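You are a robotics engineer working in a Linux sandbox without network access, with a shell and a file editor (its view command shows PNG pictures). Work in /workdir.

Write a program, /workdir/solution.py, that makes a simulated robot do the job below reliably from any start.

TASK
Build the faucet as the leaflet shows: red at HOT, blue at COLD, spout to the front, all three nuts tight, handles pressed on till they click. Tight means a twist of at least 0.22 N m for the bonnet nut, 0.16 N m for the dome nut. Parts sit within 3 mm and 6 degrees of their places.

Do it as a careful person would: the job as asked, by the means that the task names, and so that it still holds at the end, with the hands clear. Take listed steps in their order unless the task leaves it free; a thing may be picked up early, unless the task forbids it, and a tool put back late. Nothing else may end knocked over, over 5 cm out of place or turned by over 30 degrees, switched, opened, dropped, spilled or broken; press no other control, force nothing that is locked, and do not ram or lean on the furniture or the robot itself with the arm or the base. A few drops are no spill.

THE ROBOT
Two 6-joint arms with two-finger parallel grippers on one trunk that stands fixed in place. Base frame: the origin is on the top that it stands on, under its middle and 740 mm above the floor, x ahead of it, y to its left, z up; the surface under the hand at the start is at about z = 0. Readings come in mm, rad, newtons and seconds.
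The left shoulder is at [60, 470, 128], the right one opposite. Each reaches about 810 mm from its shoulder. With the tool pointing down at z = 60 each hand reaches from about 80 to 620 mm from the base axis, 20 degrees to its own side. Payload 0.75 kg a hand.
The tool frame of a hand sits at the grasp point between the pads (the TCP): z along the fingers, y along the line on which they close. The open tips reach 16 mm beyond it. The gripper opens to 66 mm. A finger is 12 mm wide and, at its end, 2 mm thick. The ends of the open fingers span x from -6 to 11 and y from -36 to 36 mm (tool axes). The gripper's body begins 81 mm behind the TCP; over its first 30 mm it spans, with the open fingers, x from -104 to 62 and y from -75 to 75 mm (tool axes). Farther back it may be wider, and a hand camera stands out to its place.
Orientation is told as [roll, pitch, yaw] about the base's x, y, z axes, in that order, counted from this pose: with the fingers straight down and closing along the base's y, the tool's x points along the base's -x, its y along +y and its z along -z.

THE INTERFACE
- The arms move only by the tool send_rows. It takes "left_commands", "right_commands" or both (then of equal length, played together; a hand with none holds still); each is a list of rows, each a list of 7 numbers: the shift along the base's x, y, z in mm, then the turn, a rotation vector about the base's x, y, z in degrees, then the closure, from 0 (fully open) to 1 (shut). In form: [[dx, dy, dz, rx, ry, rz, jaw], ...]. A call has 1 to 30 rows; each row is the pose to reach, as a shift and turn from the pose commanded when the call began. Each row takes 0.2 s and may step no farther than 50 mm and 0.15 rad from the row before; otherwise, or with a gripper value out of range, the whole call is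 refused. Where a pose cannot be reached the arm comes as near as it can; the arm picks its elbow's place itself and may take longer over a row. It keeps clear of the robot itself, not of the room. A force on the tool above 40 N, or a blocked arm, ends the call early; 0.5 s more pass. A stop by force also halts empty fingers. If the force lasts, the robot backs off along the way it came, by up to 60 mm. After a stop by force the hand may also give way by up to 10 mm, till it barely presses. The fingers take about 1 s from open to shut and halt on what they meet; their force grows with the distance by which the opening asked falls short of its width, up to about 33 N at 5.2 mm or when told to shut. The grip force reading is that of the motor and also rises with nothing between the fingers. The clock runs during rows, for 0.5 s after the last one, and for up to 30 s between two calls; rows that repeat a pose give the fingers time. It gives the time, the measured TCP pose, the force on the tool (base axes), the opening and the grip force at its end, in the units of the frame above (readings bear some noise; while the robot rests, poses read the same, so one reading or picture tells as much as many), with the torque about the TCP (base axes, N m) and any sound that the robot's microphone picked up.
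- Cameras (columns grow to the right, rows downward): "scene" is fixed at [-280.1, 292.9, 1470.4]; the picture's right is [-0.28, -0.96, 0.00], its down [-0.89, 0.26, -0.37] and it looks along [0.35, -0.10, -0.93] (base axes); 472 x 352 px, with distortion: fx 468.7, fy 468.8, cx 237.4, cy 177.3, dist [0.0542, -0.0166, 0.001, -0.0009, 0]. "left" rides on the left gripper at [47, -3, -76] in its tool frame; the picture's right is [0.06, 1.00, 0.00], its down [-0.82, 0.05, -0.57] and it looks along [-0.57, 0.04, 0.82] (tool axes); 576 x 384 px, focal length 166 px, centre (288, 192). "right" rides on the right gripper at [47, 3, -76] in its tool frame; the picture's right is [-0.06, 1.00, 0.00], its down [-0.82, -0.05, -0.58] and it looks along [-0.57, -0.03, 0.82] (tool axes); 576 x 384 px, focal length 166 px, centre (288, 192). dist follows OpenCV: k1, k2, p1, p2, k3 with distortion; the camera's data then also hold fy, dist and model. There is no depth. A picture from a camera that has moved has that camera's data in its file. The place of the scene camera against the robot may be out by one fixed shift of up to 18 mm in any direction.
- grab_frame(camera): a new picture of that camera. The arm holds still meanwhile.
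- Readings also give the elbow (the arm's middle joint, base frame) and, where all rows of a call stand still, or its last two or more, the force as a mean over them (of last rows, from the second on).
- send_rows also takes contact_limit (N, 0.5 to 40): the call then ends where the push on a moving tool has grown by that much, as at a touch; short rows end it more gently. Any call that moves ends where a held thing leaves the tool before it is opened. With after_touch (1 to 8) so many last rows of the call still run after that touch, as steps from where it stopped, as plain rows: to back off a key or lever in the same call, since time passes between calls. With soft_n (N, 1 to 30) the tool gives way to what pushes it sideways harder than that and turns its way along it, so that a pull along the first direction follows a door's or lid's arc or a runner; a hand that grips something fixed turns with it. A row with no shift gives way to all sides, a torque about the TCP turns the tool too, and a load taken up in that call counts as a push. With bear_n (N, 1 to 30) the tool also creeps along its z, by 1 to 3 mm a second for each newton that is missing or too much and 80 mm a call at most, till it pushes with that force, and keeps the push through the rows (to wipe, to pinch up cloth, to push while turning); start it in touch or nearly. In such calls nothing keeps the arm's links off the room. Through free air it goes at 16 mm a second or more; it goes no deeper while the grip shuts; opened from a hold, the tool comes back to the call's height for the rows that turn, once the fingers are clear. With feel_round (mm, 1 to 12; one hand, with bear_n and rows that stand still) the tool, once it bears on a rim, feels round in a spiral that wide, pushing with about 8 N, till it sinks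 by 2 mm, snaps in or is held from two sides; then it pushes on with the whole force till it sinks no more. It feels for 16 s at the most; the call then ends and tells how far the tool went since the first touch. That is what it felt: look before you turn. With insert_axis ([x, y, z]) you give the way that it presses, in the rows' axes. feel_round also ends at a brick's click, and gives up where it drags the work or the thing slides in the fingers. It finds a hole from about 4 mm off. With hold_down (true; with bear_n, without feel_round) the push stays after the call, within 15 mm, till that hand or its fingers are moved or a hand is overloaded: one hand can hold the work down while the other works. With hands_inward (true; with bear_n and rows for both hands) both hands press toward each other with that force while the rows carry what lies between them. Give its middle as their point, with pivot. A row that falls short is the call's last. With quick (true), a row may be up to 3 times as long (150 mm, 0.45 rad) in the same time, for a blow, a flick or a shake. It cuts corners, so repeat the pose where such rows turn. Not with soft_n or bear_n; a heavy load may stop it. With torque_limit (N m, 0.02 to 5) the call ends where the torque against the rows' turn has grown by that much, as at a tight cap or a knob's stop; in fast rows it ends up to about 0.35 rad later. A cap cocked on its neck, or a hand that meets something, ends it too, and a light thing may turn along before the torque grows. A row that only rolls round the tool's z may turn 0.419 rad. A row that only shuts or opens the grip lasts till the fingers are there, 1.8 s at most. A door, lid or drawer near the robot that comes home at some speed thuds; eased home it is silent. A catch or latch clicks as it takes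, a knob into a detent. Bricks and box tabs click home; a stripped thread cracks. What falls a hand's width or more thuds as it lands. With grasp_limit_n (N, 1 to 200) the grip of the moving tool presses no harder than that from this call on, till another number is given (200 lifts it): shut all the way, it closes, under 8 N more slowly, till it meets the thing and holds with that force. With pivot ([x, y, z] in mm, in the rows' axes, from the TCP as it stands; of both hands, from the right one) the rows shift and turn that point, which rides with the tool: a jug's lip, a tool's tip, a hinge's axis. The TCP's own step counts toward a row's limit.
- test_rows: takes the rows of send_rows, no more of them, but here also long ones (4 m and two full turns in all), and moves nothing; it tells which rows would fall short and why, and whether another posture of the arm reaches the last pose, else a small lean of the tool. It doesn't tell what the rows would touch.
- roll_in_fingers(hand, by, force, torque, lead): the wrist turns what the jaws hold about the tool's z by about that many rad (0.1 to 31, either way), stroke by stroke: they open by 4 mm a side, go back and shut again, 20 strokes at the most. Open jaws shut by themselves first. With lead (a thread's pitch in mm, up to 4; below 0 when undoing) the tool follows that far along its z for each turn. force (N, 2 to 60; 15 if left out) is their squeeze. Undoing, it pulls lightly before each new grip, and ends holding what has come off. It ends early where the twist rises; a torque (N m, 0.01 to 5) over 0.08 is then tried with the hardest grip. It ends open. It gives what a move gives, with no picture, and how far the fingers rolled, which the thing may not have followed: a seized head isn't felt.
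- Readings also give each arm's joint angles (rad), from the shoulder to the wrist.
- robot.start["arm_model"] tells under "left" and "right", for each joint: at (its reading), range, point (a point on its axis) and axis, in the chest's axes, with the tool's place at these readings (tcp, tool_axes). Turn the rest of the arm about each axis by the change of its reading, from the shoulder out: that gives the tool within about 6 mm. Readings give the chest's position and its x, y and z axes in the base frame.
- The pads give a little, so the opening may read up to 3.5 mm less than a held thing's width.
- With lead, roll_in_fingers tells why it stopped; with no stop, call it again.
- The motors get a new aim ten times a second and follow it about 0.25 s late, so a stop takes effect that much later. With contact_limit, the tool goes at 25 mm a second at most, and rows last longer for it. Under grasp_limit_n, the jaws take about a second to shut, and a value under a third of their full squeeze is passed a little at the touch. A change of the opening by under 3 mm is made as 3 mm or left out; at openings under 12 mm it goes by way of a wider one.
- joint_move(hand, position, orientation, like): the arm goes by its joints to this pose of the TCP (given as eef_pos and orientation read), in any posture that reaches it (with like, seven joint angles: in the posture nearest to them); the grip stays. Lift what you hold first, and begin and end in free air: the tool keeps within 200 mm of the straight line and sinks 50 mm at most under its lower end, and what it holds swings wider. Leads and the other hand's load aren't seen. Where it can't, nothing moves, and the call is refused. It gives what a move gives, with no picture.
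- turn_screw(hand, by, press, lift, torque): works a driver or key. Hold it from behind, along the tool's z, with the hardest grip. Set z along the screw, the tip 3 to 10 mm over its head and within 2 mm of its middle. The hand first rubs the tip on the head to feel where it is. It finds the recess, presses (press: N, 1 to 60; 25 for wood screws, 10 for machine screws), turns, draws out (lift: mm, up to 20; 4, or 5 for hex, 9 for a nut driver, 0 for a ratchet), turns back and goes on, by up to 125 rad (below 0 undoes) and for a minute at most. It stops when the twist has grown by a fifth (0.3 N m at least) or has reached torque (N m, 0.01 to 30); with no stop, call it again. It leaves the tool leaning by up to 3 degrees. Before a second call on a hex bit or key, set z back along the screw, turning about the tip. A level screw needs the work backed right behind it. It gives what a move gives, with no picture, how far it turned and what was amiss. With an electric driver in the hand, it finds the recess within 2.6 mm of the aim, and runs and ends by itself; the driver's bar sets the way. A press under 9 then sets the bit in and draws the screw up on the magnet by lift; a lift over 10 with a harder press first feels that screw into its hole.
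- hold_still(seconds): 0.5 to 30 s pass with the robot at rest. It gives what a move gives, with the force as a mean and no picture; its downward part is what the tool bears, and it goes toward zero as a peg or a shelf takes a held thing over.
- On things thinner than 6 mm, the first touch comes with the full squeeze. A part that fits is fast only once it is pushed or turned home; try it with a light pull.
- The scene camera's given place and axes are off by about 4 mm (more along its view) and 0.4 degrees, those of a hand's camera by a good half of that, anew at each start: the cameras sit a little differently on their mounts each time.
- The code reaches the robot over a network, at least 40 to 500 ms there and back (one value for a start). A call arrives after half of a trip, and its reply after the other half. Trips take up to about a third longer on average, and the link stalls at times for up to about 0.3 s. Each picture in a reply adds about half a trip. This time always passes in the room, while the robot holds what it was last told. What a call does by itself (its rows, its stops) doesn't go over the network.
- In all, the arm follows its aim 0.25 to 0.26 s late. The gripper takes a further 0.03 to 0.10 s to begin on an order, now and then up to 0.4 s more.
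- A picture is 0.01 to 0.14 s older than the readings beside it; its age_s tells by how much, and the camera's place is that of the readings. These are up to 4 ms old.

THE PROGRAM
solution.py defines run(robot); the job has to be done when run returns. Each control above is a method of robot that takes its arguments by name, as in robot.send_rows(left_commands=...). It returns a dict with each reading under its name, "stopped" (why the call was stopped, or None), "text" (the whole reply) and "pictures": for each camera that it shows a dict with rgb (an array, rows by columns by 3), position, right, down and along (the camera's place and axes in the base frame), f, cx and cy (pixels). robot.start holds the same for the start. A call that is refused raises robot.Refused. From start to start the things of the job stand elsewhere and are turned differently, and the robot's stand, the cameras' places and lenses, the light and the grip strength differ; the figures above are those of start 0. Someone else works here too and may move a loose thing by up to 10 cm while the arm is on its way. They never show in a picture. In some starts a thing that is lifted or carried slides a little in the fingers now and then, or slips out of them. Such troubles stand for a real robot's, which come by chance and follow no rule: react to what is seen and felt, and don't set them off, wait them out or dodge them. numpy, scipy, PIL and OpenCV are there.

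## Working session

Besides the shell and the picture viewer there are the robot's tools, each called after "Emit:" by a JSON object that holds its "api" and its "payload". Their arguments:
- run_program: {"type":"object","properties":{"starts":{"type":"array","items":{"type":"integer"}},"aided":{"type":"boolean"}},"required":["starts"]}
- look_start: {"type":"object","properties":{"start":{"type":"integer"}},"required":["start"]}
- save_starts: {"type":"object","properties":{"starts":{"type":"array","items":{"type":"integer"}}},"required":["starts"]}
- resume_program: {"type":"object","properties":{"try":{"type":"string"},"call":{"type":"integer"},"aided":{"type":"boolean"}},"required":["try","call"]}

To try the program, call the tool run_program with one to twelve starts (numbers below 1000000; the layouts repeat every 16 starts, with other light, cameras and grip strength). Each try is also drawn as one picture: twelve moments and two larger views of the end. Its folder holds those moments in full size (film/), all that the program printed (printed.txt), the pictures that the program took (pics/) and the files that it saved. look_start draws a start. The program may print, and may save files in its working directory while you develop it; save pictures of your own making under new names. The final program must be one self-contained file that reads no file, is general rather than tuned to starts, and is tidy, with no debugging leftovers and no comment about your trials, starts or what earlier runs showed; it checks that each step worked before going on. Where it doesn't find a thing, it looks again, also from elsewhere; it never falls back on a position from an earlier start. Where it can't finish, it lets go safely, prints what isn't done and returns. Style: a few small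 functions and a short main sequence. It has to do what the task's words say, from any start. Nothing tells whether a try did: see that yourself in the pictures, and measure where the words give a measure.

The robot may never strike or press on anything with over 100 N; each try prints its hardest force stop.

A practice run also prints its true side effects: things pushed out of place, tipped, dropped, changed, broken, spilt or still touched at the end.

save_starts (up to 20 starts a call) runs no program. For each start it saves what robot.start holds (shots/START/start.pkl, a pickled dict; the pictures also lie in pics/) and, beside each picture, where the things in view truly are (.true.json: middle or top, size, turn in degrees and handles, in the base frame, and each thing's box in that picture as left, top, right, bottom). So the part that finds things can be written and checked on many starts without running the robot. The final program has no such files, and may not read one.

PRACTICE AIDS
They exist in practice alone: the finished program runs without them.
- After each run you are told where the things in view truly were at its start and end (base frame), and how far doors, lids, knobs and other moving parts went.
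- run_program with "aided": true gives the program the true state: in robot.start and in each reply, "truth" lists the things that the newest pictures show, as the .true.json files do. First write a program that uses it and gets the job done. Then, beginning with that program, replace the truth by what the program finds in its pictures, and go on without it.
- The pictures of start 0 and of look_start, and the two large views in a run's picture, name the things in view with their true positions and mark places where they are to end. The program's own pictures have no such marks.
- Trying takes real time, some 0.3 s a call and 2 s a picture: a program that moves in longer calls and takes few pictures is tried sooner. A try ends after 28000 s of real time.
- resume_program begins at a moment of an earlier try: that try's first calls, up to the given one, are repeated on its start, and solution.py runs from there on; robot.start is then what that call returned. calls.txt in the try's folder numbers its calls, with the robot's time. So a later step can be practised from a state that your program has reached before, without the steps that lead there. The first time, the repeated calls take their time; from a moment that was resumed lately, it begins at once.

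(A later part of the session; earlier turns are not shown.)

```bash
cd /workdir && cat src/a_geometry* src/b_arm*
```

```text
"""Builds the kitchen faucet of the leaflet with two arms and their hand cameras.

Lengths are in mm, angles in rad, poses are 4 x 4 matrices in the robot's base frame.
"""
import copy
import itertools
from collections import Counter
from dataclasses import dataclass
from functools import cached_property, lru_cache

import cv2
import numpy as np
from scipy.optimize import least_squares
from scipy.spatial import KDTree
from scipy.spatial.transform import Rotation

UP = np.array([0.0, 0.0, 1.0])
DOWN = np.diag([-1.0, 1.0, -1.0])


class Trouble(Exception):
    """A step did not work as planned."""


class Lost(Exception):
    """The job cannot go on."""


# ---------------------------------------------------------------- geometry

def frame(at=(0, 0, 0), axes=None):
    pose = np.eye(4)
    pose[:3, 3] = at
    if axes is not None:
        pose[:3, :3] = axes
    return pose


def turn(vector):
    return cv2.Rodrigues(np.array(vector, float))[0]


def turn_vector(axes):
    return Rotation.from_matrix(axes).as_rotvec()


def turn_y(angle):
    c, s = np.cos(angle), np.sin(angle)
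    return np.array([[c, 0, s], [0, 1, 0], [-s, 0, c]])


def turn_z(angle):
    c, s = np.cos(angle), np.sin(angle)
    return np.array([[c, -s, 0], [s, c, 0], [0, 0, 1]])


def mean_frame(poses):
    poses = np.array(poses)
    return frame(poses[:, :3, 3].mean(0), Rotation.from_matrix(poses[:, :3, :3]).mean().as_matrix())


def apply(pose, points):
    return np.asarray(points, float) @ pose[:3, :3].T + pose[:3, 3]


def shifted(pose, by):
    return frame(by) @ pose


def unit(v):
    return v / np.maximum(np.linalg.norm(v, axis=-1, keepdims=True), 1e-9)


def wrap(angle, period=2 * np.pi):
    return (angle + period / 2) % period - period / 2


def heading(v):
    return np.arctan2(v[1], v[0])


def plane_grid(origin, across, up, width, height):
    columns, rows = np.meshgrid(np.arange(width), np.arange(height))
    return np.array(origin) + columns[..., None] * np.array(across) + rows[..., None] * np.array(up)


def hand_pose(at, roll, pitch, yaw):
    """Tool pose from angles in degrees, counted from fingers straight down."""
    return frame(at, Rotation.from_euler("xyz", [roll, pitch, yaw], degrees=True).as_matrix() @ DOWN)


# -------------------------------------------------------------- kinematics

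SHOULDERS = {"left": np.array([60.0, 470.0, 128.0]), "right": np.array([60.0, -470.0, 128.0])}
UPPER_ARM = np.array([59.55, 0.0, 300.0])
FOREARM, HAND_LENGTH = 300.0, 199.75
JOINT_LOW = np.array([-2.9, -1.7, 0.3, -2.9, 0.2, -2.95])
JOINT_HIGH = np.array([2.9, 1.17, 3.02, 2.9, 2.12, 2.95])
STRETCHED = 0.5


def forward(side, q):
    axes = turn_z(q[0]) @ turn_y(q[1])
    elbow = SHOULDERS[side] + axes @ UPPER_ARM
    axes = axes @ turn_y(q[2])
    wrist = elbow + FOREARM * axes[:, 2]
    axes = axes @ turn_z(q[3]) @ turn_y(q[4]) @ turn_z(q[5])
    return frame(wrist + HAND_LENGTH * axes[:, 2], axes)


def inverse(side, pose):
    """Joint angles for a tool pose, elbow up; a pose out of reach gives the stretched arm."""
    wrist = pose[:3, 3] - HAND_LENGTH * pose[:3, 2] - SHOULDERS[side]
    upper, bend = np.linalg.norm(UPPER_ARM), np.arctan2(UPPER_ARM[0], UPPER_ARM[2])
    span = min(np.linalg.norm(wrist), upper + FOREARM - 1e-6)
    inner = np.arccos((upper ** 2 + span ** 2 - FOREARM ** 2) / (2 * upper * span))
    knee = np.arccos((upper ** 2 + FOREARM ** 2 - span ** 2) / (2 * upper * FOREARM))
    q = [heading(wrist), np.arctan2(np.hypot(*wrist[:2]), wrist[2]) - inner - bend, np.pi - knee + bend]
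    rest = (turn_z(q[0]) @ turn_y(q[1] + q[2])).T @ pose[:3, :3]
    return np.array(q + [heading(rest[:, 2]), np.arccos(np.clip(rest[2, 2], -1, 1)), np.arctan2(rest[2, 1], -rest[2, 0])])


def within_limits(q):
    return bool(np.all(q > JOINT_LOW) and np.all(q < JOINT_HIGH))


# --------------------------------------------------------------------- arm

OPEN = 66.0
FRICTION = np.array([2.5, 11.0, 5.0, 2.5, 2.8, 3.0]) * 1e-3
DEADBAND = np.array([1.2, 2.5, 2.0, 3.0, 3.0, 5.0]) * 1e-3


def droop(q):
    """How far the joints hang from their orders under the arm's weight."""
    return np.array([0.0, 2 + 20 * np.sin(q[1]), 1.5, 0.0, 9.5, 0.0]) * 1e-3


class Arm:
    """One arm, moved in true poses: it allows for its joints' zero errors, sag and friction."""

    def __init__(self, robot, side):
        self.robot, self.side, self.reply = robot, side, robot.start
        self.errors = np.zeros(12)
        self.mount = np.linalg.inv(self.read_pose()) @ camera_frame(robot.start["pictures"][side])
        self.sag, self.friction = np.array([0, 0.005, 0, 0, 0, 0]), FRICTION.copy()
        self.closure, self.table_tint, self.setbacks = 0.0, None, []
        self.resume_from_here()
        self.order = inverse(side, frame(self.reading("eef_pos"), DOWN))

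    def reading(self, name):
        return self.reply[f"{self.side}_{name}"]

    def read_pose(self):
        return hand_pose(self.reading("eef_pos"), *np.degrees(self.reading("orientation")))

    def true_mount(self):
        return frame(self.errors[6:9]) @ self.mount @ frame(axes=turn(self.errors[9:]))

    @property
    def gap(self):
        return self.reading("finger_gap")

    @property
    def joints(self):
        return self.measured + self.errors[:6]

    @property
    def pose(self):
        return forward(self.side, self.joints)

    @property
    def planned(self):
        return self.aim + self.errors[:6]

    @property
    def goal(self):
        return forward(self.side, self.planned)

    @property
    def lag(self):
        """How far the tool stands above where it was sent."""
        return self.pose[2, 3] - self.goal[2, 3]

    @property
    def twist(self):
        return abs(self.reading("ft_torque")[2])

    @property
    def push(self):
        return self.reading("contact_force")[2]

    def look(self):
        view = View(self, self.robot.grab_frame(camera=self.side)["pictures"][self.side])
        self.measured = view.joints
        self.robot.seen(view)  #dev
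        return view

    def resume_from_here(self):
        self.measured = self.aim = inverse(self.side, self.read_pose())
        self.order, self.way = self.measured - droop(self.measured), np.zeros(6)

    def send(self, orders, **options):
        """Plays joint orders as rows. Returns why the robot stopped, or None."""
        start = forward(self.side, self.order)
        poses = [forward(self.side, order) for order in orders]
        rows = [[*(pose[:3, 3] - start[:3, 3]), *np.degrees(turn_vector(pose[:3, :3] @ start[:3, :3].T)), self.closure]
                for pose in poses]
        self.reply = self.robot.send_rows(**{f"{self.side}_commands": rows}, **options)
        self.order, self.measured = orders[-1], inverse(self.side, self.read_pose())
        stop = self.reply["stopped"] or next((key for key in self.reply if "out of reach" in key), None)
        if stop:
            self.resume_from_here()
        return stop

    def follow(self, path, rest=1, firm=True, **options):
        """Runs through true joint vectors. A firm arm leads each moving joint by its friction."""
        orders, reached = [self.order], self.measured
        for q in path:
            self.aim = q - self.errors[:6]
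            moving = (np.abs(self.aim - reached) > DEADBAND) | (not firm)
            self.way = np.where(moving, np.sign(self.aim - reached) * firm, self.way)
            reached = np.where(moving, self.aim, reached)
            order = np.where(moving, self.aim - droop(q) - self.sag + self.way * self.friction, orders[-1])
            count = int(rows_between(forward(self.side, orders[-1]), forward(self.side, order)) / 1.35) + 1
            orders += list(np.linspace(orders[-1], order, count + 1)[1:])
        orders = orders[1:] + orders[-1:] * rest
        while orders:
            start, count = forward(self.side, self.order), 1
            while count < min(30, len(orders)) and angle_between(forward(self.side, orders[count]), start) < 2.9:
                count += 1
            stop = self.send(orders[:count], **options)
            if stop:
                return stop
            orders = orders[count:]
        return None

    def swing(self, q, **options):
        """Goes to a posture by turning all joints evenly."""
        return self.follow(joint_path(self.side, self.planned, q), **options)

    def slide(self, pose, step=25.0, **options):
        """Goes to a pose along a straight line."""
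        return self.follow(straight_path(self.side, self.goal, pose, step), **options)

    def roll(self, angle, step=0.13, **options):
        """Turns the last joint alone."""
        start = self.planned
        rolls = np.linspace(start[5], angle, int(abs(angle - start[5]) / step) + 2)[1:]
        return self.follow([np.r_[start[:5], roll] for roll in rolls], **options)

    def learn(self):
        """Takes the joints' present lag, in free air, as a lesson on their sag and friction."""
        surprise = (self.measured - self.order - droop(self.measured) - self.sag + self.way * self.friction) * np.abs(self.way)
        self.sag = self.sag + 0.4 * surprise
        self.friction = np.clip(self.friction - 0.12 * surprise * self.way, 0.5 * FRICTION, 2 * FRICTION)

    def settle(self, tolerance=0.9, rounds=5):
        """Nudges the joints until the tool rests where it was sent."""
        for _ in range(rounds):
            self.learn()
            miss = self.goal[:3, 3] - self.pose[:3, 3]
            if np.linalg.norm(miss * [1, 1, 0.4]) < tolerance:
                break
            self.follow([self.planned])

    def set_gap(self, gap):
        self.closure = float(np.clip(1 - gap / OPEN, 0, 1))
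        return self.send([self.order] * 2)


def angle_between(a, b):
    return np.linalg.norm(turn_vector(a[:3, :3] @ b[:3, :3].T))


def rows_between(a, b):
    return max(np.linalg.norm(a[:3, 3] - b[:3, 3]) / 35, angle_between(a, b) / 0.105)


def joint_path(side, start, end):
    """Postures from start to end, close enough together to be rows."""
    poses = [forward(side, q) for q in np.linspace(start, end, 9)]
    return list(np.linspace(start, end, int(8 * max(map(rows_between, poses, poses[1:]))) + 2)[1:])


def straight_path(side, start, end, step):
    shift, spin = end[:3, 3] - start[:3, 3], turn_vector(end[:3, :3] @ start[:3, :3].T)
    count = int(max(np.linalg.norm(shift) / step, np.linalg.norm(spin) / 0.1)) + 1
    return [inverse(side, frame(start[:3, 3] + t * shift, turn(t * spin) @ start[:3, :3]))
            for t in np.arange(1, count + 1) / count]
```

```bash
cd /workdir && cat src/e_plan*
```

```text
# ---------------------------------------------------------------- planning

TIP = 17.0
TIGHT = 15.0  # the least cost of a pose in which the hand may graze something
YAWS = np.radians(range(0, 360, 15))
# Cross-sections of a finger: tool z, back and front x, inner and outer distance from its pad.
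FINGER_LEVELS = np.array([(-70, -22, 24, 5, 42), (-45, -28, 28, 4, 24), (-20, -19, 18, 1, 19), (0, -8, 14, 0, 9), (TIP, -3, 8, 0, 2)])
HAND_BOXES = [((-20, 20), (-75, 75), (-98, -75)), ((30, 62), (-9, 9), (-90, -72)), ((-120, -35), (-22, 22), (-135, -95))]


@lru_cache(64)
def hand_points(gap):
    """Points on the hand, in its tool frame, each with the room that it needs."""
    rows = []
    for z in (TIP, 12, 6, 0, -8, -16, -25, -35, -45, -57, -70):
        back, front, inner, outer = (np.interp(z, FINGER_LEVELS[:, 0], column) for column in FINGER_LEVELS[:, 1:].T)
        rows += [(x, sign * (gap / 2 + out), z, 1 + (TIP - z) / 15)
                 for x in (back, (back + front) / 2, front) for out in (inner, outer) for sign in (-1, 1)]
    for xs, ys, zs in HAND_BOXES:
        xs, ys = (np.linspace(low, high, int((high - low) / 20) + 2) for low, high in (xs, ys))
        rows += [(x, y, z, 8) for x in xs for y in ys for z in zs]
    return np.array(rows + [(0, 0, z, 48) for z in (-135, -170, -HAND_LENGTH)])


def posture(side, pose):
    """The joint angles for a tool pose, or None where the arm cannot take it."""
    q = inverse(side, pose)
    return q if within_limits(q) and q[2] > STRETCHED else None


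def room_around(world, side, postures, gap, held=None):
    """For each posture, the room that is left at each point of the arm and of what it holds."""
    hand = hand_points(round(gap))
    if held:
        skin = apply(held.pose, held.shape.points[::len(held.shape.points) // 80])
        hand = np.vstack([hand, np.column_stack([skin, np.ones(len(skin))])])
    tools = np.array([forward(side, q) for q in postures])
    elbows = SHOULDERS[side] + np.array([turn_z(q[0]) @ turn_y(q[1]) @ UPPER_ARM for q in postures])[:, None]
    wrists = (tools[:, :3, 3] - HAND_LENGTH * tools[:, :3, 2])[:, None]
    points = np.concatenate([hand[:, :3] @ np.swapaxes(tools[:, :3, :3], 1, 2) + tools[:, None, :3, 3],
                             elbows + np.linspace(0, 0.85, 6)[:, None] * (wrists - elbows),
                             elbows + np.array([[0.15], [0.3], [0.45]]) * (SHOULDERS[side] - elbows)], axis=1)
    room = np.minimum(world.depth(points), points[..., 2]) - np.r_[hand[:, 3], np.full(9, 45)]
    return np.hstack([room, room_at_shoulder(side, tools)])


def room_at_shoulder(side, tools):
    """How far the fingers' roots stay outside the space that an arm keeps free round its own foot."""
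    roots = np.array([apply(tool, [(0, 31, -43), (0, -31, -43)]) for tool in tools]) - SHOULDERS[side] * [1, 1, 0]
    return np.hypot(np.maximum(np.hypot(roots[..., 0], roots[..., 1]) - 76, 0), np.maximum(roots[..., 2] - 75, 0)) - 76


def tilt(axis):
    """The angle between a direction and the upright."""
    return np.arccos(np.clip(axis[2], -1, 1))


def bad_omen(arm, pose):
    """How much a tool pose resembles those in which the arm has had a mishap."""
    return sum(max(6 - 8 * angle_between(pose, other) - 0.04 * np.linalg.norm((pose - other)[:3, 3]), 0) for other in arm.setbacks)


def awkwardness(world, arm, routes, gap):
    """For each list of tool poses, how tight, far out and slanted it is; infinite where it cannot be done."""
    costs = np.full(len(routes), np.inf)
    postures = [[posture(arm.side, pose) for pose in route] for route in routes]
    able = [k for k, route in enumerate(postures) if all(q is not None for q in route)]
    if able:
        postures = np.array([postures[k] for k in able])
        room = room_around(world, arm.side, postures.reshape(-1, 6), gap).reshape(len(able), -1)
        stretch = np.maximum(1 - postures[..., 2].min(1), 0) ** 2
        slant = np.array([tilt(-routes[k][0][:3, 2]) for k in able])
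        costs[able] = np.sqrt(np.exp(-np.maximum(room, 0) / 3).sum(1)) + 8 * stretch + 4 * slant + 3 * slant ** 2
        costs[able] += [bad_omen(arm, routes[k][0]) for k in able]
        costs[able] += np.select([room.min(1) > 0, room.min(1) > -2.5], [0, TIGHT - 6 * room.min(1)], np.inf)
    return costs


def easiest(world, routes, gap, drawbacks=0):
    """The arm and the route, of those given, that need the least effort."""
    options = [(cost + 0.12 * np.abs(inverse(arm.side, route[0]) - arm.planned).sum(), arm, route) for arm in world.arms
               for cost, route in zip(awkwardness(world, arm, routes, gap) + drawbacks, routes)]
    cost, arm, route = min(options, key=lambda option: option[0])
    if cost == np.inf:
        raise Trouble("no hand can get there")
    return arm, route


def fingertips_at(point, yaw):
    """The upright tool pose that has the middle of its fingertips at a point."""
    return frame(point, turn_z(yaw) @ DOWN) @ frame((-2.5, 0, -TIP))


def backed(pose, by):
    """The tool pose drawn back along its fingers."""
    return pose @ frame(-by * UP)


@dataclass
class Kind:
    """How a kind of part is recognised, gripped and put on."""
    least_score: float  # what its edges and paints must reach in a picture
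    pinch: tuple        # the point of it that goes between the pads
    width: float        # its width there
    held_gap: float     # what the opening reads with it held
    clear: float        # its foot's height on the base: free of all that stands up,
    entry: float        # where the close fit begins,
    caught: float       # where it can no longer fall off,
    home: float         # and in its place
    top: tuple          # the height of its top and the opening with which the fingertips press there
    turns: int = 24     # in how many turns about its axis it is right
    torque: float = 0.0


KINDS = {
    "cartridge": Kind(0.17, (0, 0, 27), 16, 14.4, 75, 75, 67, 60, (49, 0)),
    "bonnet nut": Kind(0.5, (0, 0, 9), 34, 32.4, 109, 85, 74, 66, (16, 22), torque=0.32),
    "bell cover": Kind(0.5, (0, 0, 13), 46, 43, 109, 74, 65, 60, (28, 25)),
    "bearing ring": Kind(0.55, (0, 0, 2), 39, 37.3, 126, 115, 80, 66, (4, 29)),
    "spout": Kind(0.4, (72, 0, 34), 16, 14.2, 126, 115, 101, 70, (43, 28), 1),
    "dome nut": Kind(0.5, (0, 0, 8.5), 39, 37.3, 126, 126, 124, 113.5, (22, 0), torque=0.26),
    "handle": Kind(0.42, (0, 0, 11), 32, 27, 109, 109, 100, 92, (26, 5), 4),
}


def kind_of(name):
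    return KINDS[name.removeprefix("hot ").removeprefix("cold ")]


def grasps(part):
    """Tool poses in the part's frame, in groups that differ only by the part's symmetry, each with its drawback."""
    kind = kind_of(part.name)
    if part.name == "spout":
        for roll, pitch, flip, reach in itertools.product(range(-120, 121, 15), (-25, 0, 25), (0, np.pi), (TIP, 9)):
            axes = turn(np.radians(roll) * PIPE) @ turn_y(np.radians(pitch)) @ turn_z(flip) @ DOWN
            yield [frame(kind.pinch, axes) @ frame((reach - TIP) * UP)], (TIP - reach) / 10
        return
    first = heading(part.pose[2, :2]) if abs(part.axis[2]) < 0.9 else 0
    spins = np.arange(kind.turns) * 2 * np.pi / kind.turns + (np.pi / 4 if kind.turns == 4 else first)
    for pitch, lower in itertools.product(range(-165, 181, 15), (0, 19) if "cartridge" in part.name else (0,)):
        tilted = frame(kind.pinch - lower * UP, turn_y(np.radians(pitch)) @ DOWN) @ frame((5 - TIP) * UP)
        yield [frame(axes=turn_z(spin)) @ tilted for spin in spins], lower / 10


@dataclass
class Grip:
    arm: Arm
    group: int
    tool: np.ndarray
    opening: float
    cost: float


def off_the_floor(world, tools, opening):
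    """The tool poses, each raised a little where its fingertips would come too near what the part lies on."""
    tips = np.array([apply(tool, hand_points(round(opening))[:24, :3]) for tool in tools]).reshape(-1, 24, 3)
    slabs = [world.board.distance(tips), world.base.distance(tips), tips[..., 2]]
    heights = np.min(slabs, axis=0).min(1)
    return [shifted(tool, np.clip(max(min(3.5 - height, 4), 1.5 - height), 0, 7) * UP) for tool, height in zip(tools, heights)]


def grips(world, part, lift=45.0):
    """The best grip on a part for each arm and each group of grasps that has one."""
    kind, found = kind_of(part.name), {}

    def cost_of(*key):
        return found[key].cost if key in found else np.inf

    options = [(number, part.pose @ grasp, drawback) for number, (group, drawback) in enumerate(grasps(part)) for grasp in group]
    options = [(number, tool, drawback) for number, tool, drawback in options
               if tool[2, 2] < -0.3 and (abs(tool[2, 1]) < 0.3 or part.name == "spout")]
    for arm, margin in itertools.product(world.arms, (24, 16, 10, 6)):
        opening = min(kind.width + margin, OPEN)
        untried = [(number, tool, drawback) for number, tool, drawback in options
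                   if cost_of(arm, number) > TIGHT and posture(arm.side, tool) is not None]
        tools = off_the_floor(world, [tool for _, tool, _ in untried], opening)
        routes = [[tool, backed(tool, 20), backed(tool, 50), shifted(tool, lift * UP)] for tool in tools]
        for (number, _, drawback), tool, cost in zip(untried, tools, awkwardness(world, arm, routes, opening)):
            grip = Grip(arm, number, tool, opening, cost + drawback + 20 / margin)
            if grip.cost < cost_of(arm, number):
                found[arm, number] = grip
    return found


@dataclass
class Move:
    """One carrying of a part: the grip at its start, the part at its end and the grip there."""
    take: Grip
    goal: Thing
    put: Grip

    @property
    def cost(self):
        return self.take.cost + self.put.cost


def best_move(taking, goal, putting):
    moves = [Move(taking[key], goal, putting[key]) for key in taking if key in putting]
    return min(moves, key=lambda move: move.cost, default=None)


def free_places(world, part):
    """The part as it could be set down on open stretches of the table, in its present attitude."""
    spots = plane_grid([140, -120, 5], [0, 20, 0], [20, 0, 0], 27, 18).reshape(-1, 3)
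    merit = np.minimum(world.depth(spots), 65) - 0.05 * np.linalg.norm(spots - [250, 0, 0], axis=1)
    for _ in range(8):
        spot = spots[merit.argmax()]
        merit[np.linalg.norm(spots - spot, axis=1) < 70] = -np.inf
        for yaw in range(0, 360, 360 if part.axis[2] > 0.99 and part.name != "spout" else 45):
            axes = turn_z(np.radians(yaw)) @ part.pose[:3, :3]
            at = (spot - axes @ kind_of(part.name).pinch) * [1, 1, 0] - (part.shape.points @ axes[2]).min() * UP
            if world.depth(apply(frame(at, axes), part.shape.points[::9])).min() > 12:
                yield part.moved(frame(at, axes))


def plan_move(world, part, goal):
    """The next move that brings a part to its goal on the base: straight there, or by way of a better place."""
    kind, rest = kind_of(part.name), world.without(part)
    caught = goal.moved(shifted(goal.pose, (kind.caught - kind.home) * UP))
    taking = grips(world, part)
    putting = {key: grip for key, grip in grips(rest.holding(caught), caught, kind.clear - kind.caught + 12).items()
               if apply(np.linalg.inv(grip.tool), caught.at)[0] < 20}
    direct = best_move(taking, goal, putting)
    options = [(direct.cost, direct)] if direct else []
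    if not direct or direct.cost > 10:
        for place in free_places(rest, part):
            there = grips(rest.holding(place), place)
            first, second = best_move(taking, place, there), best_move(there, goal, putting)
            if first and second:
                options.append((first.cost + second.cost - 3, first))
    return min(options, key=lambda option: option[0], default=(np.inf, None))[1]


def way_out(world, part, take):
    """The move that sets a gripped part down on an open stretch of the table, or else where it was."""
    moves = [best_move({(take.arm, take.group): take}, place, grips(world.holding(place), place)) for place in free_places(world, part)]
    return min(filter(None, moves), key=lambda move: move.cost, default=Move(take, part, take))


def above(side, pose, height):
    """The posture at a height over a pose, drawn in as far as the arm needs."""
    pose = shifted(pose, max(height - pose[2, 3], 0) * UP)
    wrist = pose[:3, 3] - HAND_LENGTH * pose[:3, 2] - SHOULDERS[side]
    farthest = np.sqrt(max(597 ** 2 - wrist[2] ** 2, 1))
    return inverse(side, shifted(pose, min(farthest / np.hypot(*wrist[:2]) - 1, 0) * wrist * [1, 1, 0]))


def plan_path(world, arm, pose, held=None):
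    """Postures that lead to a pose clear of all things, as low as that allows."""
    start, end, best = arm.planned, inverse(arm.side, pose), (-np.inf, None)
    middle = inverse(arm.side, PARKED[arm.side])
    for via, height in itertools.product(([], [np.r_[(start[0] + end[0]) / 2, middle[1:5], (start[5] + end[5]) / 2]]),
                                         (0, 110, 150, 190, 240, 300)):
        stops = [start, above(arm.side, arm.goal, height), *via, above(arm.side, pose, height), end]
        if all(np.all((q > JOINT_LOW - 0.1) & (q < JOINT_HIGH + 0.1)) for q in stops[1:]):
            legs = [joint_path(arm.side, a, b) + [b] for a, b in zip(stops, stops[1:]) if np.abs(b - a).max() > 1e-3]
            path = [q for leg in legs for q in leg] or [end]
            checked = [start, *(q for a, b in zip([start] + path, path) for q in ((a + b) / 2, b))]
            room = room_around(world, arm.side, checked, max(arm.gap, OPEN * (1 - arm.closure)), held).min(1)
            places = np.array([forward(arm.side, q)[:3, 3] for q in checked])
            wanted = np.min([room[k] - 1 + 0.2 * np.linalg.norm(places - places[k], axis=1) for k in (0, -1)], axis=0)
            spare = (room - np.minimum(wanted, 18)).min()
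            if spare >= 0:
                return path
            if room.min() >= min(0, room[0] - 1, room[-1] - 1):
                best = max(best, (spare, path), key=lambda pair: pair[0])
    if best[1] is None:
        raise Trouble("the arm's way is blocked")
    return best[1]
```

```bash
cd /workdir && cat src/f_watch* src/h_job*
```

```text
# -------------------------------------------------------- moving and looking

def must(stop):
    if stop:
        raise Trouble(stop)


def park(world, arm):
    if np.abs(arm.goal - PARKED[arm.side]).max() > 0.5:
        must(arm.follow(plan_path(world, arm, PARKED[arm.side])))


def travel(world, arm, pose, held=None):
    """Takes one hand to a pose, with the other one out of its way."""
    for other in world.arms:
        if other is not arm:
            park(world, other)
    must(arm.follow(plan_path(world, arm, pose, held)))


def is_sure(part):
    return np.prod(part.score) > kind_of(part.name).least_score


def look_from(world, point, back, height, earlier=()):
    """Takes a view of a point from a free place above it and to one side, away from earlier views."""
    poses = [frame(point, turn_z(yaw) @ DOWN @ turn_y(pitch)) @ frame((back, 0, -height)) for yaw in YAWS for pitch in (0, -0.35)]
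    eyes = [apply(pose, world.arms[0].mount[:3, 3]) for pose in poses]
    hidden = np.array([world.depth(np.linspace(eye, point, 12)[:-4]).min() < 3 for eye in eyes])
    known = np.array([sum(max(1 - np.linalg.norm(eye - view.eye) / 150, 0) for view in earlier) for eye in eyes])
    arm, (pose,) = easiest(world, [[pose] for pose in poses], OPEN, hidden + 2 * known)
    arm.closure = 0.0
    travel(world, arm, pose)
    return arm.look()


def add_parts(world, name, views, count=1, **where):
    """Enters so many parts of a name as the views show for sure. Returns them."""
    found = []
    for part in world.candidates(name, views, **where):
        if len(found) < count and is_sure(part) and all(np.linalg.norm(part.middle - other.middle) > 25 for other in found):
            found.append(part)
    world.loose += found
    return found


def look_round(world, name, point, reach):
    """Looks for a part near a point, from several sides. Returns whether it is there."""
    views = []
    for _ in range(3):
        views.append(look_from(world, point * [1, 1, 0], 20, 170, views))
        if len(views) > 1 and add_parts(world, name, views, near=point, reach=reach):
            return True
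    return False


def search(world, name):
    """Looks for a part: round where it was last known, then all over the table, then closely at what resembles it."""
    if name in world.last_seen and look_round(world, name, world.last_seen[name], 170):
        return
    views = []
    for arm in world.arms:
        arm.closure = 0.0
        for stop in TOURS[arm.side]:
            travel(world, arm, hand_pose(*stop))
            views.append(arm.look())
        if add_parts(world, name, views):
            return
    if not any(look_round(world, name, guess.middle, 40) for guess in world.candidates(name, views)[:4]):
        raise Lost(f"the {name} is nowhere to be seen")


def see_loose(world, part, views):
    """The part as fitted to near views of it."""
    others, upright = world.things, abs(part.axis[2]) > 0.99
    spin = not upright or kind_of(part.name).turns < 24
    guess = likeliest(part.name, spread_out(part.pose, 4, 2, (-3, 0, 3) if spin else (0,)), views, 400)
    lean = 0 if upright else 0.06
    fits = [fit(start, views, [3, 3, 1, lean, lean, 0.06 * spin], others) for start in (part, guess)]
    return best_rated(fits, views, others)


def best_rated(things, views, others):
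    for thing in things:
        thing.score = rate(thing, views, others)
    return max(things, key=lambda thing: thing.score[0] ** 2 * thing.score[1])


def see_held(world, view, held):
    """The held part, in the tool's frame, as a view shows it. It counts as tilted between the pads only if that is plain."""
    pinch, roll = frame((0, 0, TIP - 5)), 0.08 if held.name == "spout" else 0.003

    def best_fit(starts, lean):
        poses = [view.tool @ pinch @ frame((x, 0, z), turn_y(angle)) @ np.linalg.inv(pinch) @ held.pose for x, z, angle in starts]
        spread = [1.5, 0.2, 1.5, roll, lean, 0.02]
        return best_rated([fit(held.moved(pose), [view], spread, world.things, view.tool @ pinch) for pose in poses], [view], world.things)

    straight = best_fit([(0, 0, 0), (0, 4, 0)], 0.03 if held.name == "spout" else 0.004)
    tilted = best_fit(itertools.product((0,), (0, 4), (-0.3, -0.1, 0.1, 0.3)), 0.06)
    best = tilted if tilted.score[0] > straight.score[0] + 0.035 else straight
    trace("held", view, best)  #dev
    return best.moved(np.linalg.inv(view.tool) @ best.pose)


def watch_base(world, view, *held):
    """Refits the base to a view."""
    ends = [(-SEAT_SPACING, 0, 0), (SEAT_SPACING, 0, 0)]
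    for _ in range(4):
        others, before = [*world.without(world.base).things, *held], apply(world.base.pose, ends)
        world.place_base(fit(world.base, [view], [3, 3, 1.5, 0, 0, 0.02], others, reaches=(5, 3, 2, 1.2, 0.8)))
        if np.abs(apply(world.base.pose, ends) - before)[:, :2].max() < 1.5:
            break
    world.base.score = rate(world.base, [view], others)
    trace("base", view, world.base)  #dev
    world.base_astray = world.base.score[0] < 0.48
    if world.base_astray:
        raise Trouble("the base is no longer where it was")


def find_base_again(world):
    views = []
    for _ in range(3):
        views.append(look_from(world, world.base.at, 40, 240, views))
    start = shifted(world.base.pose, -world.base.at[2] * UP)
    world.place_base(find_large("base", spread_out(start, 110, 10, range(-30, 31, 6)), views))
    world.base_astray = False


def hidden_edges(part, view, others):
    """How clearly a view shows the edges that the part would hide if it were there, from 0 to 1."""
    strengths = [np.full(12, 0.5)]
    for thing in others:
        points, directions = visible_edges(thing, view, [other for other in others if other is not thing])
        hidden = ~in_sight(view, apply(thing.pose, points), [part])
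        if hidden.any():
            strengths.append(edge_clearness(view, thing.pose, points[hidden], directions[hidden]))
    return np.concatenate(strengths).mean()


def inspect(world, part):
    """Looks from the side at a part's place on the base. Returns the part as seen there."""
    kind, others, views = kind_of(part.name), world.without(part).things, []
    for _ in range(3):
        view = look_from(world, part.at + 15 * UP, 50, 75, views)
        watch_base(world, view)
        starts = [shifted(part.pose, lift * UP) for lift in np.arange(0, kind.entry - kind.home + 4, 4)]
        spread = [0.5, 0.5, 2, 0.02, 0.02, 0.1 * (kind.turns < 24)]
        seen = best_rated([fit(part.moved(start), [view], spread, others, frame(start[:3, 3])) for start in starts], [view], others)
        trace("inspect", view, seen)  #dev
        if np.prod(seen.score) > 0.55 or seen.score[0] > hidden_edges(seen, view, others) + 0.08:
            return seen
        views.append(view)
    world.mounted.remove(part)
    world.last_seen[part.name] = part.at
    raise Trouble("it is not on its place")


# ------------------------------------------------------------------ the job

def survey(arms, rise):
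    """Looks over the table with both hands, calibrates them on what they see, and finds the things."""
    arms[1].swing(inverse("right", PARKED["right"]))
    views = tour(arms[0], rise) + tour(arms[1], rise)
    matches = shared_rays(views)
    calibrate(arms, views, matches)
    large = [thing.moved(shifted(thing.pose, -thing.at[2] * UP)) for thing in (find_base(views), find_board(views))]
    world = World(arms, views, *calibrate(arms, views, matches, large, ((0.003, 4), (0.002, 2), (0.002, 1))))
    trace("base score", rate(world.base, views), rate(world.board, views))  #dev
    if rate(world.base, views)[0] < 0.45:
        raise Trouble("the base is not in sight")
    for name in LOOKS:
        add_parts(world, name, views, COUNTS[name])
    level_map.cache_clear()
    trace("survey", world)  #dev
    return world


def get_bearings(arms):
    for rise in (0, 25, -15):
        try:
            return survey(arms, rise)
        except Trouble as trouble:
            print(f"Looking again: {trouble}")
    raise Lost("the faucet base was not found")


def place_of(world, name, x):
    """A part as it is to sit on the base, facing the front."""
    return Thing(name, world.base.pose @ frame((x, 0, kind_of(name).home), turn_z(-np.pi / 2)))


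def make_room(world):
    """Slides the base a little by its post if the spout would otherwise touch something."""
    for _ in range(2):
        spout, rest = place_of(world, "spout", 0), world.without(world.base, *world.mounted)
        pipe, block = apply(spout.pose, spout.shape.points[::5]), apply(world.base.pose, world.base.shape.solids[0].outline(8)[0])
        if rest.depth(pipe).min() > 6:
            return
        shift = max((far * out for far in (10, 18, 26, 34) for out in circle(24)), key=lambda shift: min(
            rest.depth(pipe + shift).min(), 18) + min(rest.depth(block - 12 * UP + shift).min(), 6) - 0.1 * np.linalg.norm(shift))
        tools = [fingertips_at(world.base.at + 72 * UP, yaw) for yaw in YAWS]
        moved = drag(world, [tool for tool in tools if abs(tool[:3, 1] @ unit(shift)) > 0.8], 50, frame(shift))
        world.place_base(world.base.moved(shifted(world.base.pose, moved)))
        for _ in range(2):
            watch_base(world, look_from(world, world.base.at + 60 * UP, 40, 130))


def straighten(world, part):
    """Swivels the spout or a handle on its post until it faces the front. Returns it as seen then."""
    for _ in range(4):
        seen = inspect(world, part)
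        aside = heading(part.pose[:3, :3].T @ seen.pose[:3, 0])
        if abs(aside) < np.radians(2.8):
            return seen
        at, spins = ((110, 0, 44), (0, 180)) if part.name == "spout" else ((0, 0, 8), (45, 135, 225, 315))
        tools = [part.pose @ frame(axes=turn_z(aside)) @ fingertips_at(at, np.radians(spin)) for spin in spins]
        drag(world.without(part), tools, 44, part.pose @ frame(axes=turn_z(-aside)) @ np.linalg.inv(part.pose))
    raise Trouble("it does not face the front")


def seat(world, part):
    """Screws or presses a part home, and sees or hears that it is."""
    kind = kind_of(part.name)
    fast = not kind.torque and part.name != "spout"
    for attempt in range(4):
        lift = (straighten if fast and kind.turns < 24 else inspect)(world, part).at[2] - part.at[2]
        if "handle" in part.name:
            if press(world, part, lift, 40):
                return
        elif fast and lift < 2.6 + 0.5 * attempt:
            return
        elif kind.torque:
            fast = tighten(world, part, lift)
        else:
            press(world, part, lift, 14)
            fast = True
    raise Lost(f"the {part.name} does not go home")


def install(world, name, x):
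    """Does one step of the leaflet, and tries again after a mishap."""
    part = None
    for _ in range(8):
        try:
            if world.base_astray:
                find_base_again(world)
            for _ in range(4):
                if part not in world.mounted:
                    part = place_of(world, name, x)
                    bring(world, part)
            if part not in world.mounted:
                raise Trouble("it cannot be brought to the base")
            return seat(world, part)
        except Trouble as trouble:
            print(f"Mishap with the {name}: {trouble}")
            trace("mishap", name, trouble)  #dev
            for arm in world.arms:
                arm.setbacks.append(arm.goal)
    raise Lost(f"the {name} could not be fitted")


STEPS = [("hot cartridge", -SEAT_SPACING), ("cold cartridge", SEAT_SPACING), ("bonnet nut", -SEAT_SPACING), ("bonnet nut", SEAT_SPACING),
         ("bell cover", -SEAT_SPACING), ("bell cover", SEAT_SPACING), ("bearing ring", 0), ("spout", 0), ("dome nut", 0),
         ("hot handle", -SEAT_SPACING), ("cold handle", SEAT_SPACING)]
COUNTS = Counter(name for name, _ in STEPS)


def withdraw(world):
    for arm in world.arms:
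        try:
            park(world, arm)
        except Trouble as trouble:
            print(f"The {arm.side} hand stays where it is: {trouble}")


def run(robot):
    world, to_do = None, list(STEPS)
    try:
        world = get_bearings([Arm(robot, "left"), Arm(robot, "right")])
        for name, x in STEPS:
            if name == "bearing ring":
                make_room(world)
            install(world, name, x)
            to_do.pop(0)
        straighten(world, next(part for part in world.mounted if part.name == "spout"))
        print("The faucet is built.")
    except (Trouble, Lost, robot.Refused) as trouble:
        print(f"Stopped: {trouble}. Not done: {', '.join(name for name, _ in to_do) or 'turning the spout to the front'}.")
    if world:
        withdraw(world)
```

```bash
cd /workdir && cat src/g_hands*
```

```text
# ------------------------------------------------------- picking and placing

def reach_for(world, part, take):
    """Brings the open hand down round a part, looking on the way. Returns the part as seen."""
    arm, grasp, rest = take.arm, np.linalg.inv(part.pose) @ take.tool, world.without(part)
    arm.closure = 1 - take.opening / OPEN
    travel(world, arm, backed(take.tool, 50))
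    world.forget(part)
    for back in (22, 7):
        view = arm.look()
        part = see_loose(rest, part, [view])
        trace("loose", view, part)  #dev
        if not is_sure(part) and part.score[0] < 0.55:
            must(arm.slide(backed(arm.goal, 25)))
            raise Trouble("it is no longer where it was")
        must(arm.slide(backed(part.pose @ grasp, back), step=10))
    arm.settle(1.2, 3)
    must(arm.slide(part.pose @ grasp, step=3))
    arm.settle(1.4, 2)
    if apply(part.pose, part.shape.points)[:, 2].max() - apply(arm.goal, TIP * UP)[2] < 3.6:
        must(arm.slide(shifted(arm.goal, -4 * UP), step=1.5))
    return part


def holds(arm, name):
    return abs(arm.gap - kind_of(name).held_gap) < 4.5


def check_hold(arm, name):
    if not holds(arm, name):
        raise Trouble("the fingers do not hold it")


def pick_up(world, arm, part):
    """Grips and lifts a part. Returns it in the tool's frame."""
    must(arm.set_gap(0))
    trace("shut", arm)  #dev
    check_hold(arm, part.name)
    held = np.linalg.inv(arm.pose) @ part.pose
    held = part.moved(shifted(held, [0, -apply(held, kind_of(part.name).pinch)[1], 0]))
    must(arm.slide(shifted(arm.goal, 50 * UP), step=8))
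    check_hold(arm, part.name)
    return see_held(world, arm.look(), held)


def tool_for(held, move, lift=0.0):
    """The tool pose, near the planned one, that brings a held part to a height over its goal."""
    goal, planned, turns = move.goal, move.put.tool[:3, :3], kind_of(held.name).turns
    axes = swivel(planned @ held.axis, goal.axis) @ planned
    if turns < 24:
        spin = heading(goal.pose[:3, :3].T @ axes @ held.pose[:3, 0])
        axes = turn(-wrap(spin, 2 * np.pi / turns) * goal.axis) @ axes
    return frame(goal.at + lift * UP - axes @ held.at, axes)


def let_go(arm, opening):
    """Eases off, opens the fingers and draws them back."""
    arm.follow([arm.joints], firm=False)
    arm.set_gap(opening)
    must(arm.slide(backed(arm.goal, 50), step=12))


def set_down(world, move, held):
    """Puts a held part on the table."""
    arm = move.put.arm
    travel(world, arm, tool_for(held, move, 40), held)
    held = see_held(world, arm.look(), held)
    must(arm.slide(tool_for(held, move, 9), step=12))
    arm.settle(2, 2)
    for lift in (4, 1, -2):
        must(arm.slide(tool_for(held, move, lift), step=1.5))
        if arm.pose[2, 3] < tool_for(held, move, 0.5)[2, 3]:
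            break
    trace("set down", arm)  #dev
    world.loose.append(held.moved(shifted(move.goal.pose, (apply(arm.pose, held.at) - move.goal.at) * [1, 1, 0])))
    let_go(arm, move.put.opening)


def check_carry(world, move, held):
    """Looks how the part sits in the fingers and where the base is. Returns the part and its offset from its goal."""
    view, place = move.put.arm.look(), np.linalg.inv(world.base.pose) @ move.goal.pose
    check_hold(move.put.arm, held.name)
    watch_base(world, view, held.moved(view.tool @ held.pose))
    held, move.goal.pose = see_held(world, view, held), world.base.pose @ place
    trace("offset", apply(view.tool, held.at) - move.goal.at)  #dev
    return held, apply(view.tool, held.at) - move.goal.at


def line_up(world, move, held):
    """Brings a held part from above its place to rest just over the close fit, by sight."""
    arm, kind = move.put.arm, kind_of(held.name)
    held, _ = check_carry(world, move, held)
    if kind.clear > kind.entry:
        must(arm.slide(tool_for(held, move, kind.clear + 6 - kind.home)))
        arm.settle(2, 2)
    for _ in range(3):
        must(arm.slide(tool_for(held, move, kind.entry + 4 - kind.home), step=6))
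        arm.settle(0.7, 4)
        held, offset = check_carry(world, move, held)
        if np.hypot(*offset[:2]) < 1:
            break
    return held


def rock(arm):
    """Circles the tool, wider and wider, until what it holds sinks in. Returns whether it did."""
    centre = arm.goal
    for radius in (1.5, 2.5, 3.5):
        must(arm.follow([inverse(arm.side, shifted(centre, radius * out)) for out in (*circle(8), np.zeros(3))]))
        trace("rock", arm)  #dev
        if arm.lag < 2.5:
            return True
    return False


def lower(world, move, held):
    """Lowers a held part over its place for as long as it goes and the hand has room."""
    arm, kind = move.put.arm, kind_of(held.name)
    lifts = [*np.arange(kind.entry - kind.home, max(kind.entry - kind.home - 10, 0), -3.0)]
    lowest = kind.caught - kind.home - 8 if held.name == "spout" else 0
    for lift in (*lifts, *np.linspace(lifts[-1], lowest, int((lifts[-1] - lowest) / 6) + 2)[1:]):
        pose = tool_for(held, move, lift)
        if kind.home + lift < kind.caught - 4 and room_around(world, arm.side, [inverse(arm.side, pose)], arm.gap).min() < -1:
            break
        must(arm.slide(pose, step=2))
        trace("lower", arm)  #dev
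        if arm.lag > 3.5 and (kind.home + lift + arm.lag < kind.caught + 0.5 or not rock(arm)):
            break


def put_on(world, move, held):
    """Puts a held part on the base, and lets go once it is caught there."""
    arm, kind = move.put.arm, kind_of(held.name)
    travel(world, arm, tool_for(held, move, kind.clear + 16 - kind.home), held)
    for _ in range(4):
        held = line_up(world, move, held)
        lower(world, move, held)
        held, offset = check_carry(world, move, held)
        if kind.home + offset[2] < kind.caught + 1.5 and np.hypot(*offset[:2]) < (8 if held.name == "spout" else 3):
            world.mounted.append(move.goal)
            return let_go(arm, move.put.opening)
        must(arm.slide(shifted(arm.goal, (kind.clear + 14 - kind.home - offset[2] + arm.lag) * UP), step=5))
    raise Trouble("it does not go on")


def carry(world, part, move, final):
    """Picks a part up and puts it at the move's goal. After a mishap the hand is left empty."""
    arm, held = move.take.arm, None
    part = reach_for(world, part, move.take)
    try:
        held = pick_up(world, arm, part)
        (put_on if final else set_down)(world, move, held)
    except Trouble:
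        world.last_seen[part.name] = arm.pose[:3, 3]
        if held and holds(arm, part.name) and arm.closure == 1:
            arm.setbacks.append(arm.pose)
            arm.slide(shifted(arm.goal, 30 * UP), step=6)
            set_down(world, way_out(world, part, move.take), see_held(world, arm.look(), held))
        else:
            if final and np.hypot(*(arm.pose - move.put.tool)[:2, 3]) < 30:
                world.mounted.append(move.goal)
            let_go(arm, max(move.take.opening, arm.gap + 8))
        raise


def bring(world, goal):
    """Makes one move of a part toward its goal on the base, finding the part first if need be."""
    while sum(thing.name == goal.name for thing in world.things) < COUNTS[goal.name]:
        search(world, goal.name)
    part = max((part for part in world.loose if part.name == goal.name), key=lambda part: part.at[1])
    move = plan_move(world, part, goal)
    if not move:
        world.forget(part)
        raise Trouble("no hand can bring it to its place")
    trace("move", goal.name, move)  #dev
    carry(world, part, move, move.goal is goal)


# ------------------------------------------- screwing, pressing and shifting

PITCH = 1.5


def free_rolls(world, arm, pose, gap):
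    """The widest range through which the hand can roll at an upright tool pose."""
    q, rolls = inverse(arm.side, pose), np.linspace(-2.85, 2.85, 39)
    free = room_around(world, arm.side, [np.r_[q[:5], roll] for roll in rolls], gap).min(1) > 0
    free &= within_limits(np.r_[q[:5], 0]) and q[2] > STRETCHED
    runs = [[roll for roll, _ in run] for ok, run in itertools.groupby(zip(rolls, free), key=lambda pair: pair[1]) if ok]
    widest = max(runs, key=len, default=[0.0])
    return widest[0], widest[-1]


def wind_up(arm, torque):
    """Turns on in small steps for as long as the twist builds up. Returns whether it reached the torque."""
    for count in range(12):
        arm.roll(min(arm.planned[5] + 0.018, 3.03), firm=False, rest=2)
        trace("wind", arm)  #dev
        if arm.twist > torque or (count >= 2 and arm.twist < 0.13):
            break
    return arm.twist > torque


def stroke(arm, brisk, end, torque):
    """Turns what the fingers hold, slowly from one wrist angle on, up to another. Returns whether it got tight."""
    for angle, step in ((min(brisk, end), 0.13), (end, 0.05)):
        while arm.planned[5] < angle - 0.01:
            if (arm.roll(angle, step, firm=False, torque_limit=0.15) or arm.twist > 0.15) and wind_up(arm, torque):
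                return True
    return False


def tighten(world, nut, lift):
    """Screws a nut down from a height over its place, stroke by stroke. Returns whether it took its torque."""
    kind, turned, needed = kind_of(nut.name), 0.0, lift / PITCH * 2 * np.pi
    opening = kind.width + 12

    def grip_pose():
        return frame(nut.at + (TIP + 3.5 + max((needed - turned) * PITCH / (2 * np.pi) - 2, 1)) * UP, DOWN)

    arm = max(world.arms, key=lambda arm: np.ptp(free_rolls(world, arm, grip_pose(), opening)))
    start, end = free_rolls(world, arm, grip_pose(), opening)
    if end - start < 0.5:
        raise Trouble("there is no room to turn it")
    arm.closure = 1 - opening / OPEN
    travel(world, arm, backed(forward(arm.side, np.r_[inverse(arm.side, grip_pose())[:5], start]), 40))
    tight = False
    while not tight and turned < needed + 15:
        must(arm.roll(start))
        watch_base(world, arm.look())
        must(arm.slide(forward(arm.side, np.r_[inverse(arm.side, grip_pose())[:5], start]), step=8))
        arm.settle(1.1, 3)
        must(arm.set_gap(0))
        trace("stroke grip", arm)  #dev
        if not holds(arm, nut.name):
            break
        tight = stroke(arm, start + needed - turned - 5, end, kind.torque)
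        turned += arm.joints[5] - start
        trace("stroke", arm, turned)  #dev
        arm.follow([arm.joints], firm=False)
        arm.set_gap(opening)
    let_go(arm, opening)
    return tight


def press(world, part, lift, force):
    """Presses a part down with the fingertips until it clicks or the push has grown by the force. Returns whether it clicked."""
    top, gap = kind_of(part.name).top
    routes = [[fingertips_at(part.at + (top + by) * UP, yaw) for by in (lift + 25, lift + 6, 4)] for yaw in YAWS]
    arm, (high, near, home) = easiest(world.without(part), routes, gap)
    arm.closure = 1 - gap / OPEN
    travel(world, arm, high)
    must(arm.slide(near))
    arm.settle(1, 3)
    limit, clicked, stop = min(arm.push + force, 36), False, None
    while not (clicked or stop) and arm.push < limit and arm.lag < force and arm.pose[2, 3] > home[2, 3] - 12:
        stop = arm.slide(shifted(arm.goal, (-3 if arm.push < limit - 12 else -1.5) * UP), step=1.6)
        trace("press", arm)  #dev
        clicked = any(sound in str(arm.reply.get("heard")) for sound in ("click", "snap"))
    must(arm.slide(high, step=8))
    return clicked


def drag(world, tools, opening, change):
    """Grips a thing by the easiest of some tool poses and moves it over its support. Returns how far the hand came."""
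    arm, (tool, high, _) = easiest(world, [[tool, backed(tool, 60), backed(change @ tool, 60)] for tool in tools], opening)
    arm.closure = 1 - opening / OPEN
    travel(world, arm, high)
    must(arm.slide(tool, step=10))
    arm.settle(1.2, 3)
    must(arm.set_gap(0))
    start = arm.pose
    arm.slide(change @ start, step=2)
    trace("drag", arm)  #dev
    shift = (arm.pose - start)[:3, 3] * [1, 1, 0]
    let_go(arm, opening)
    return shift
```

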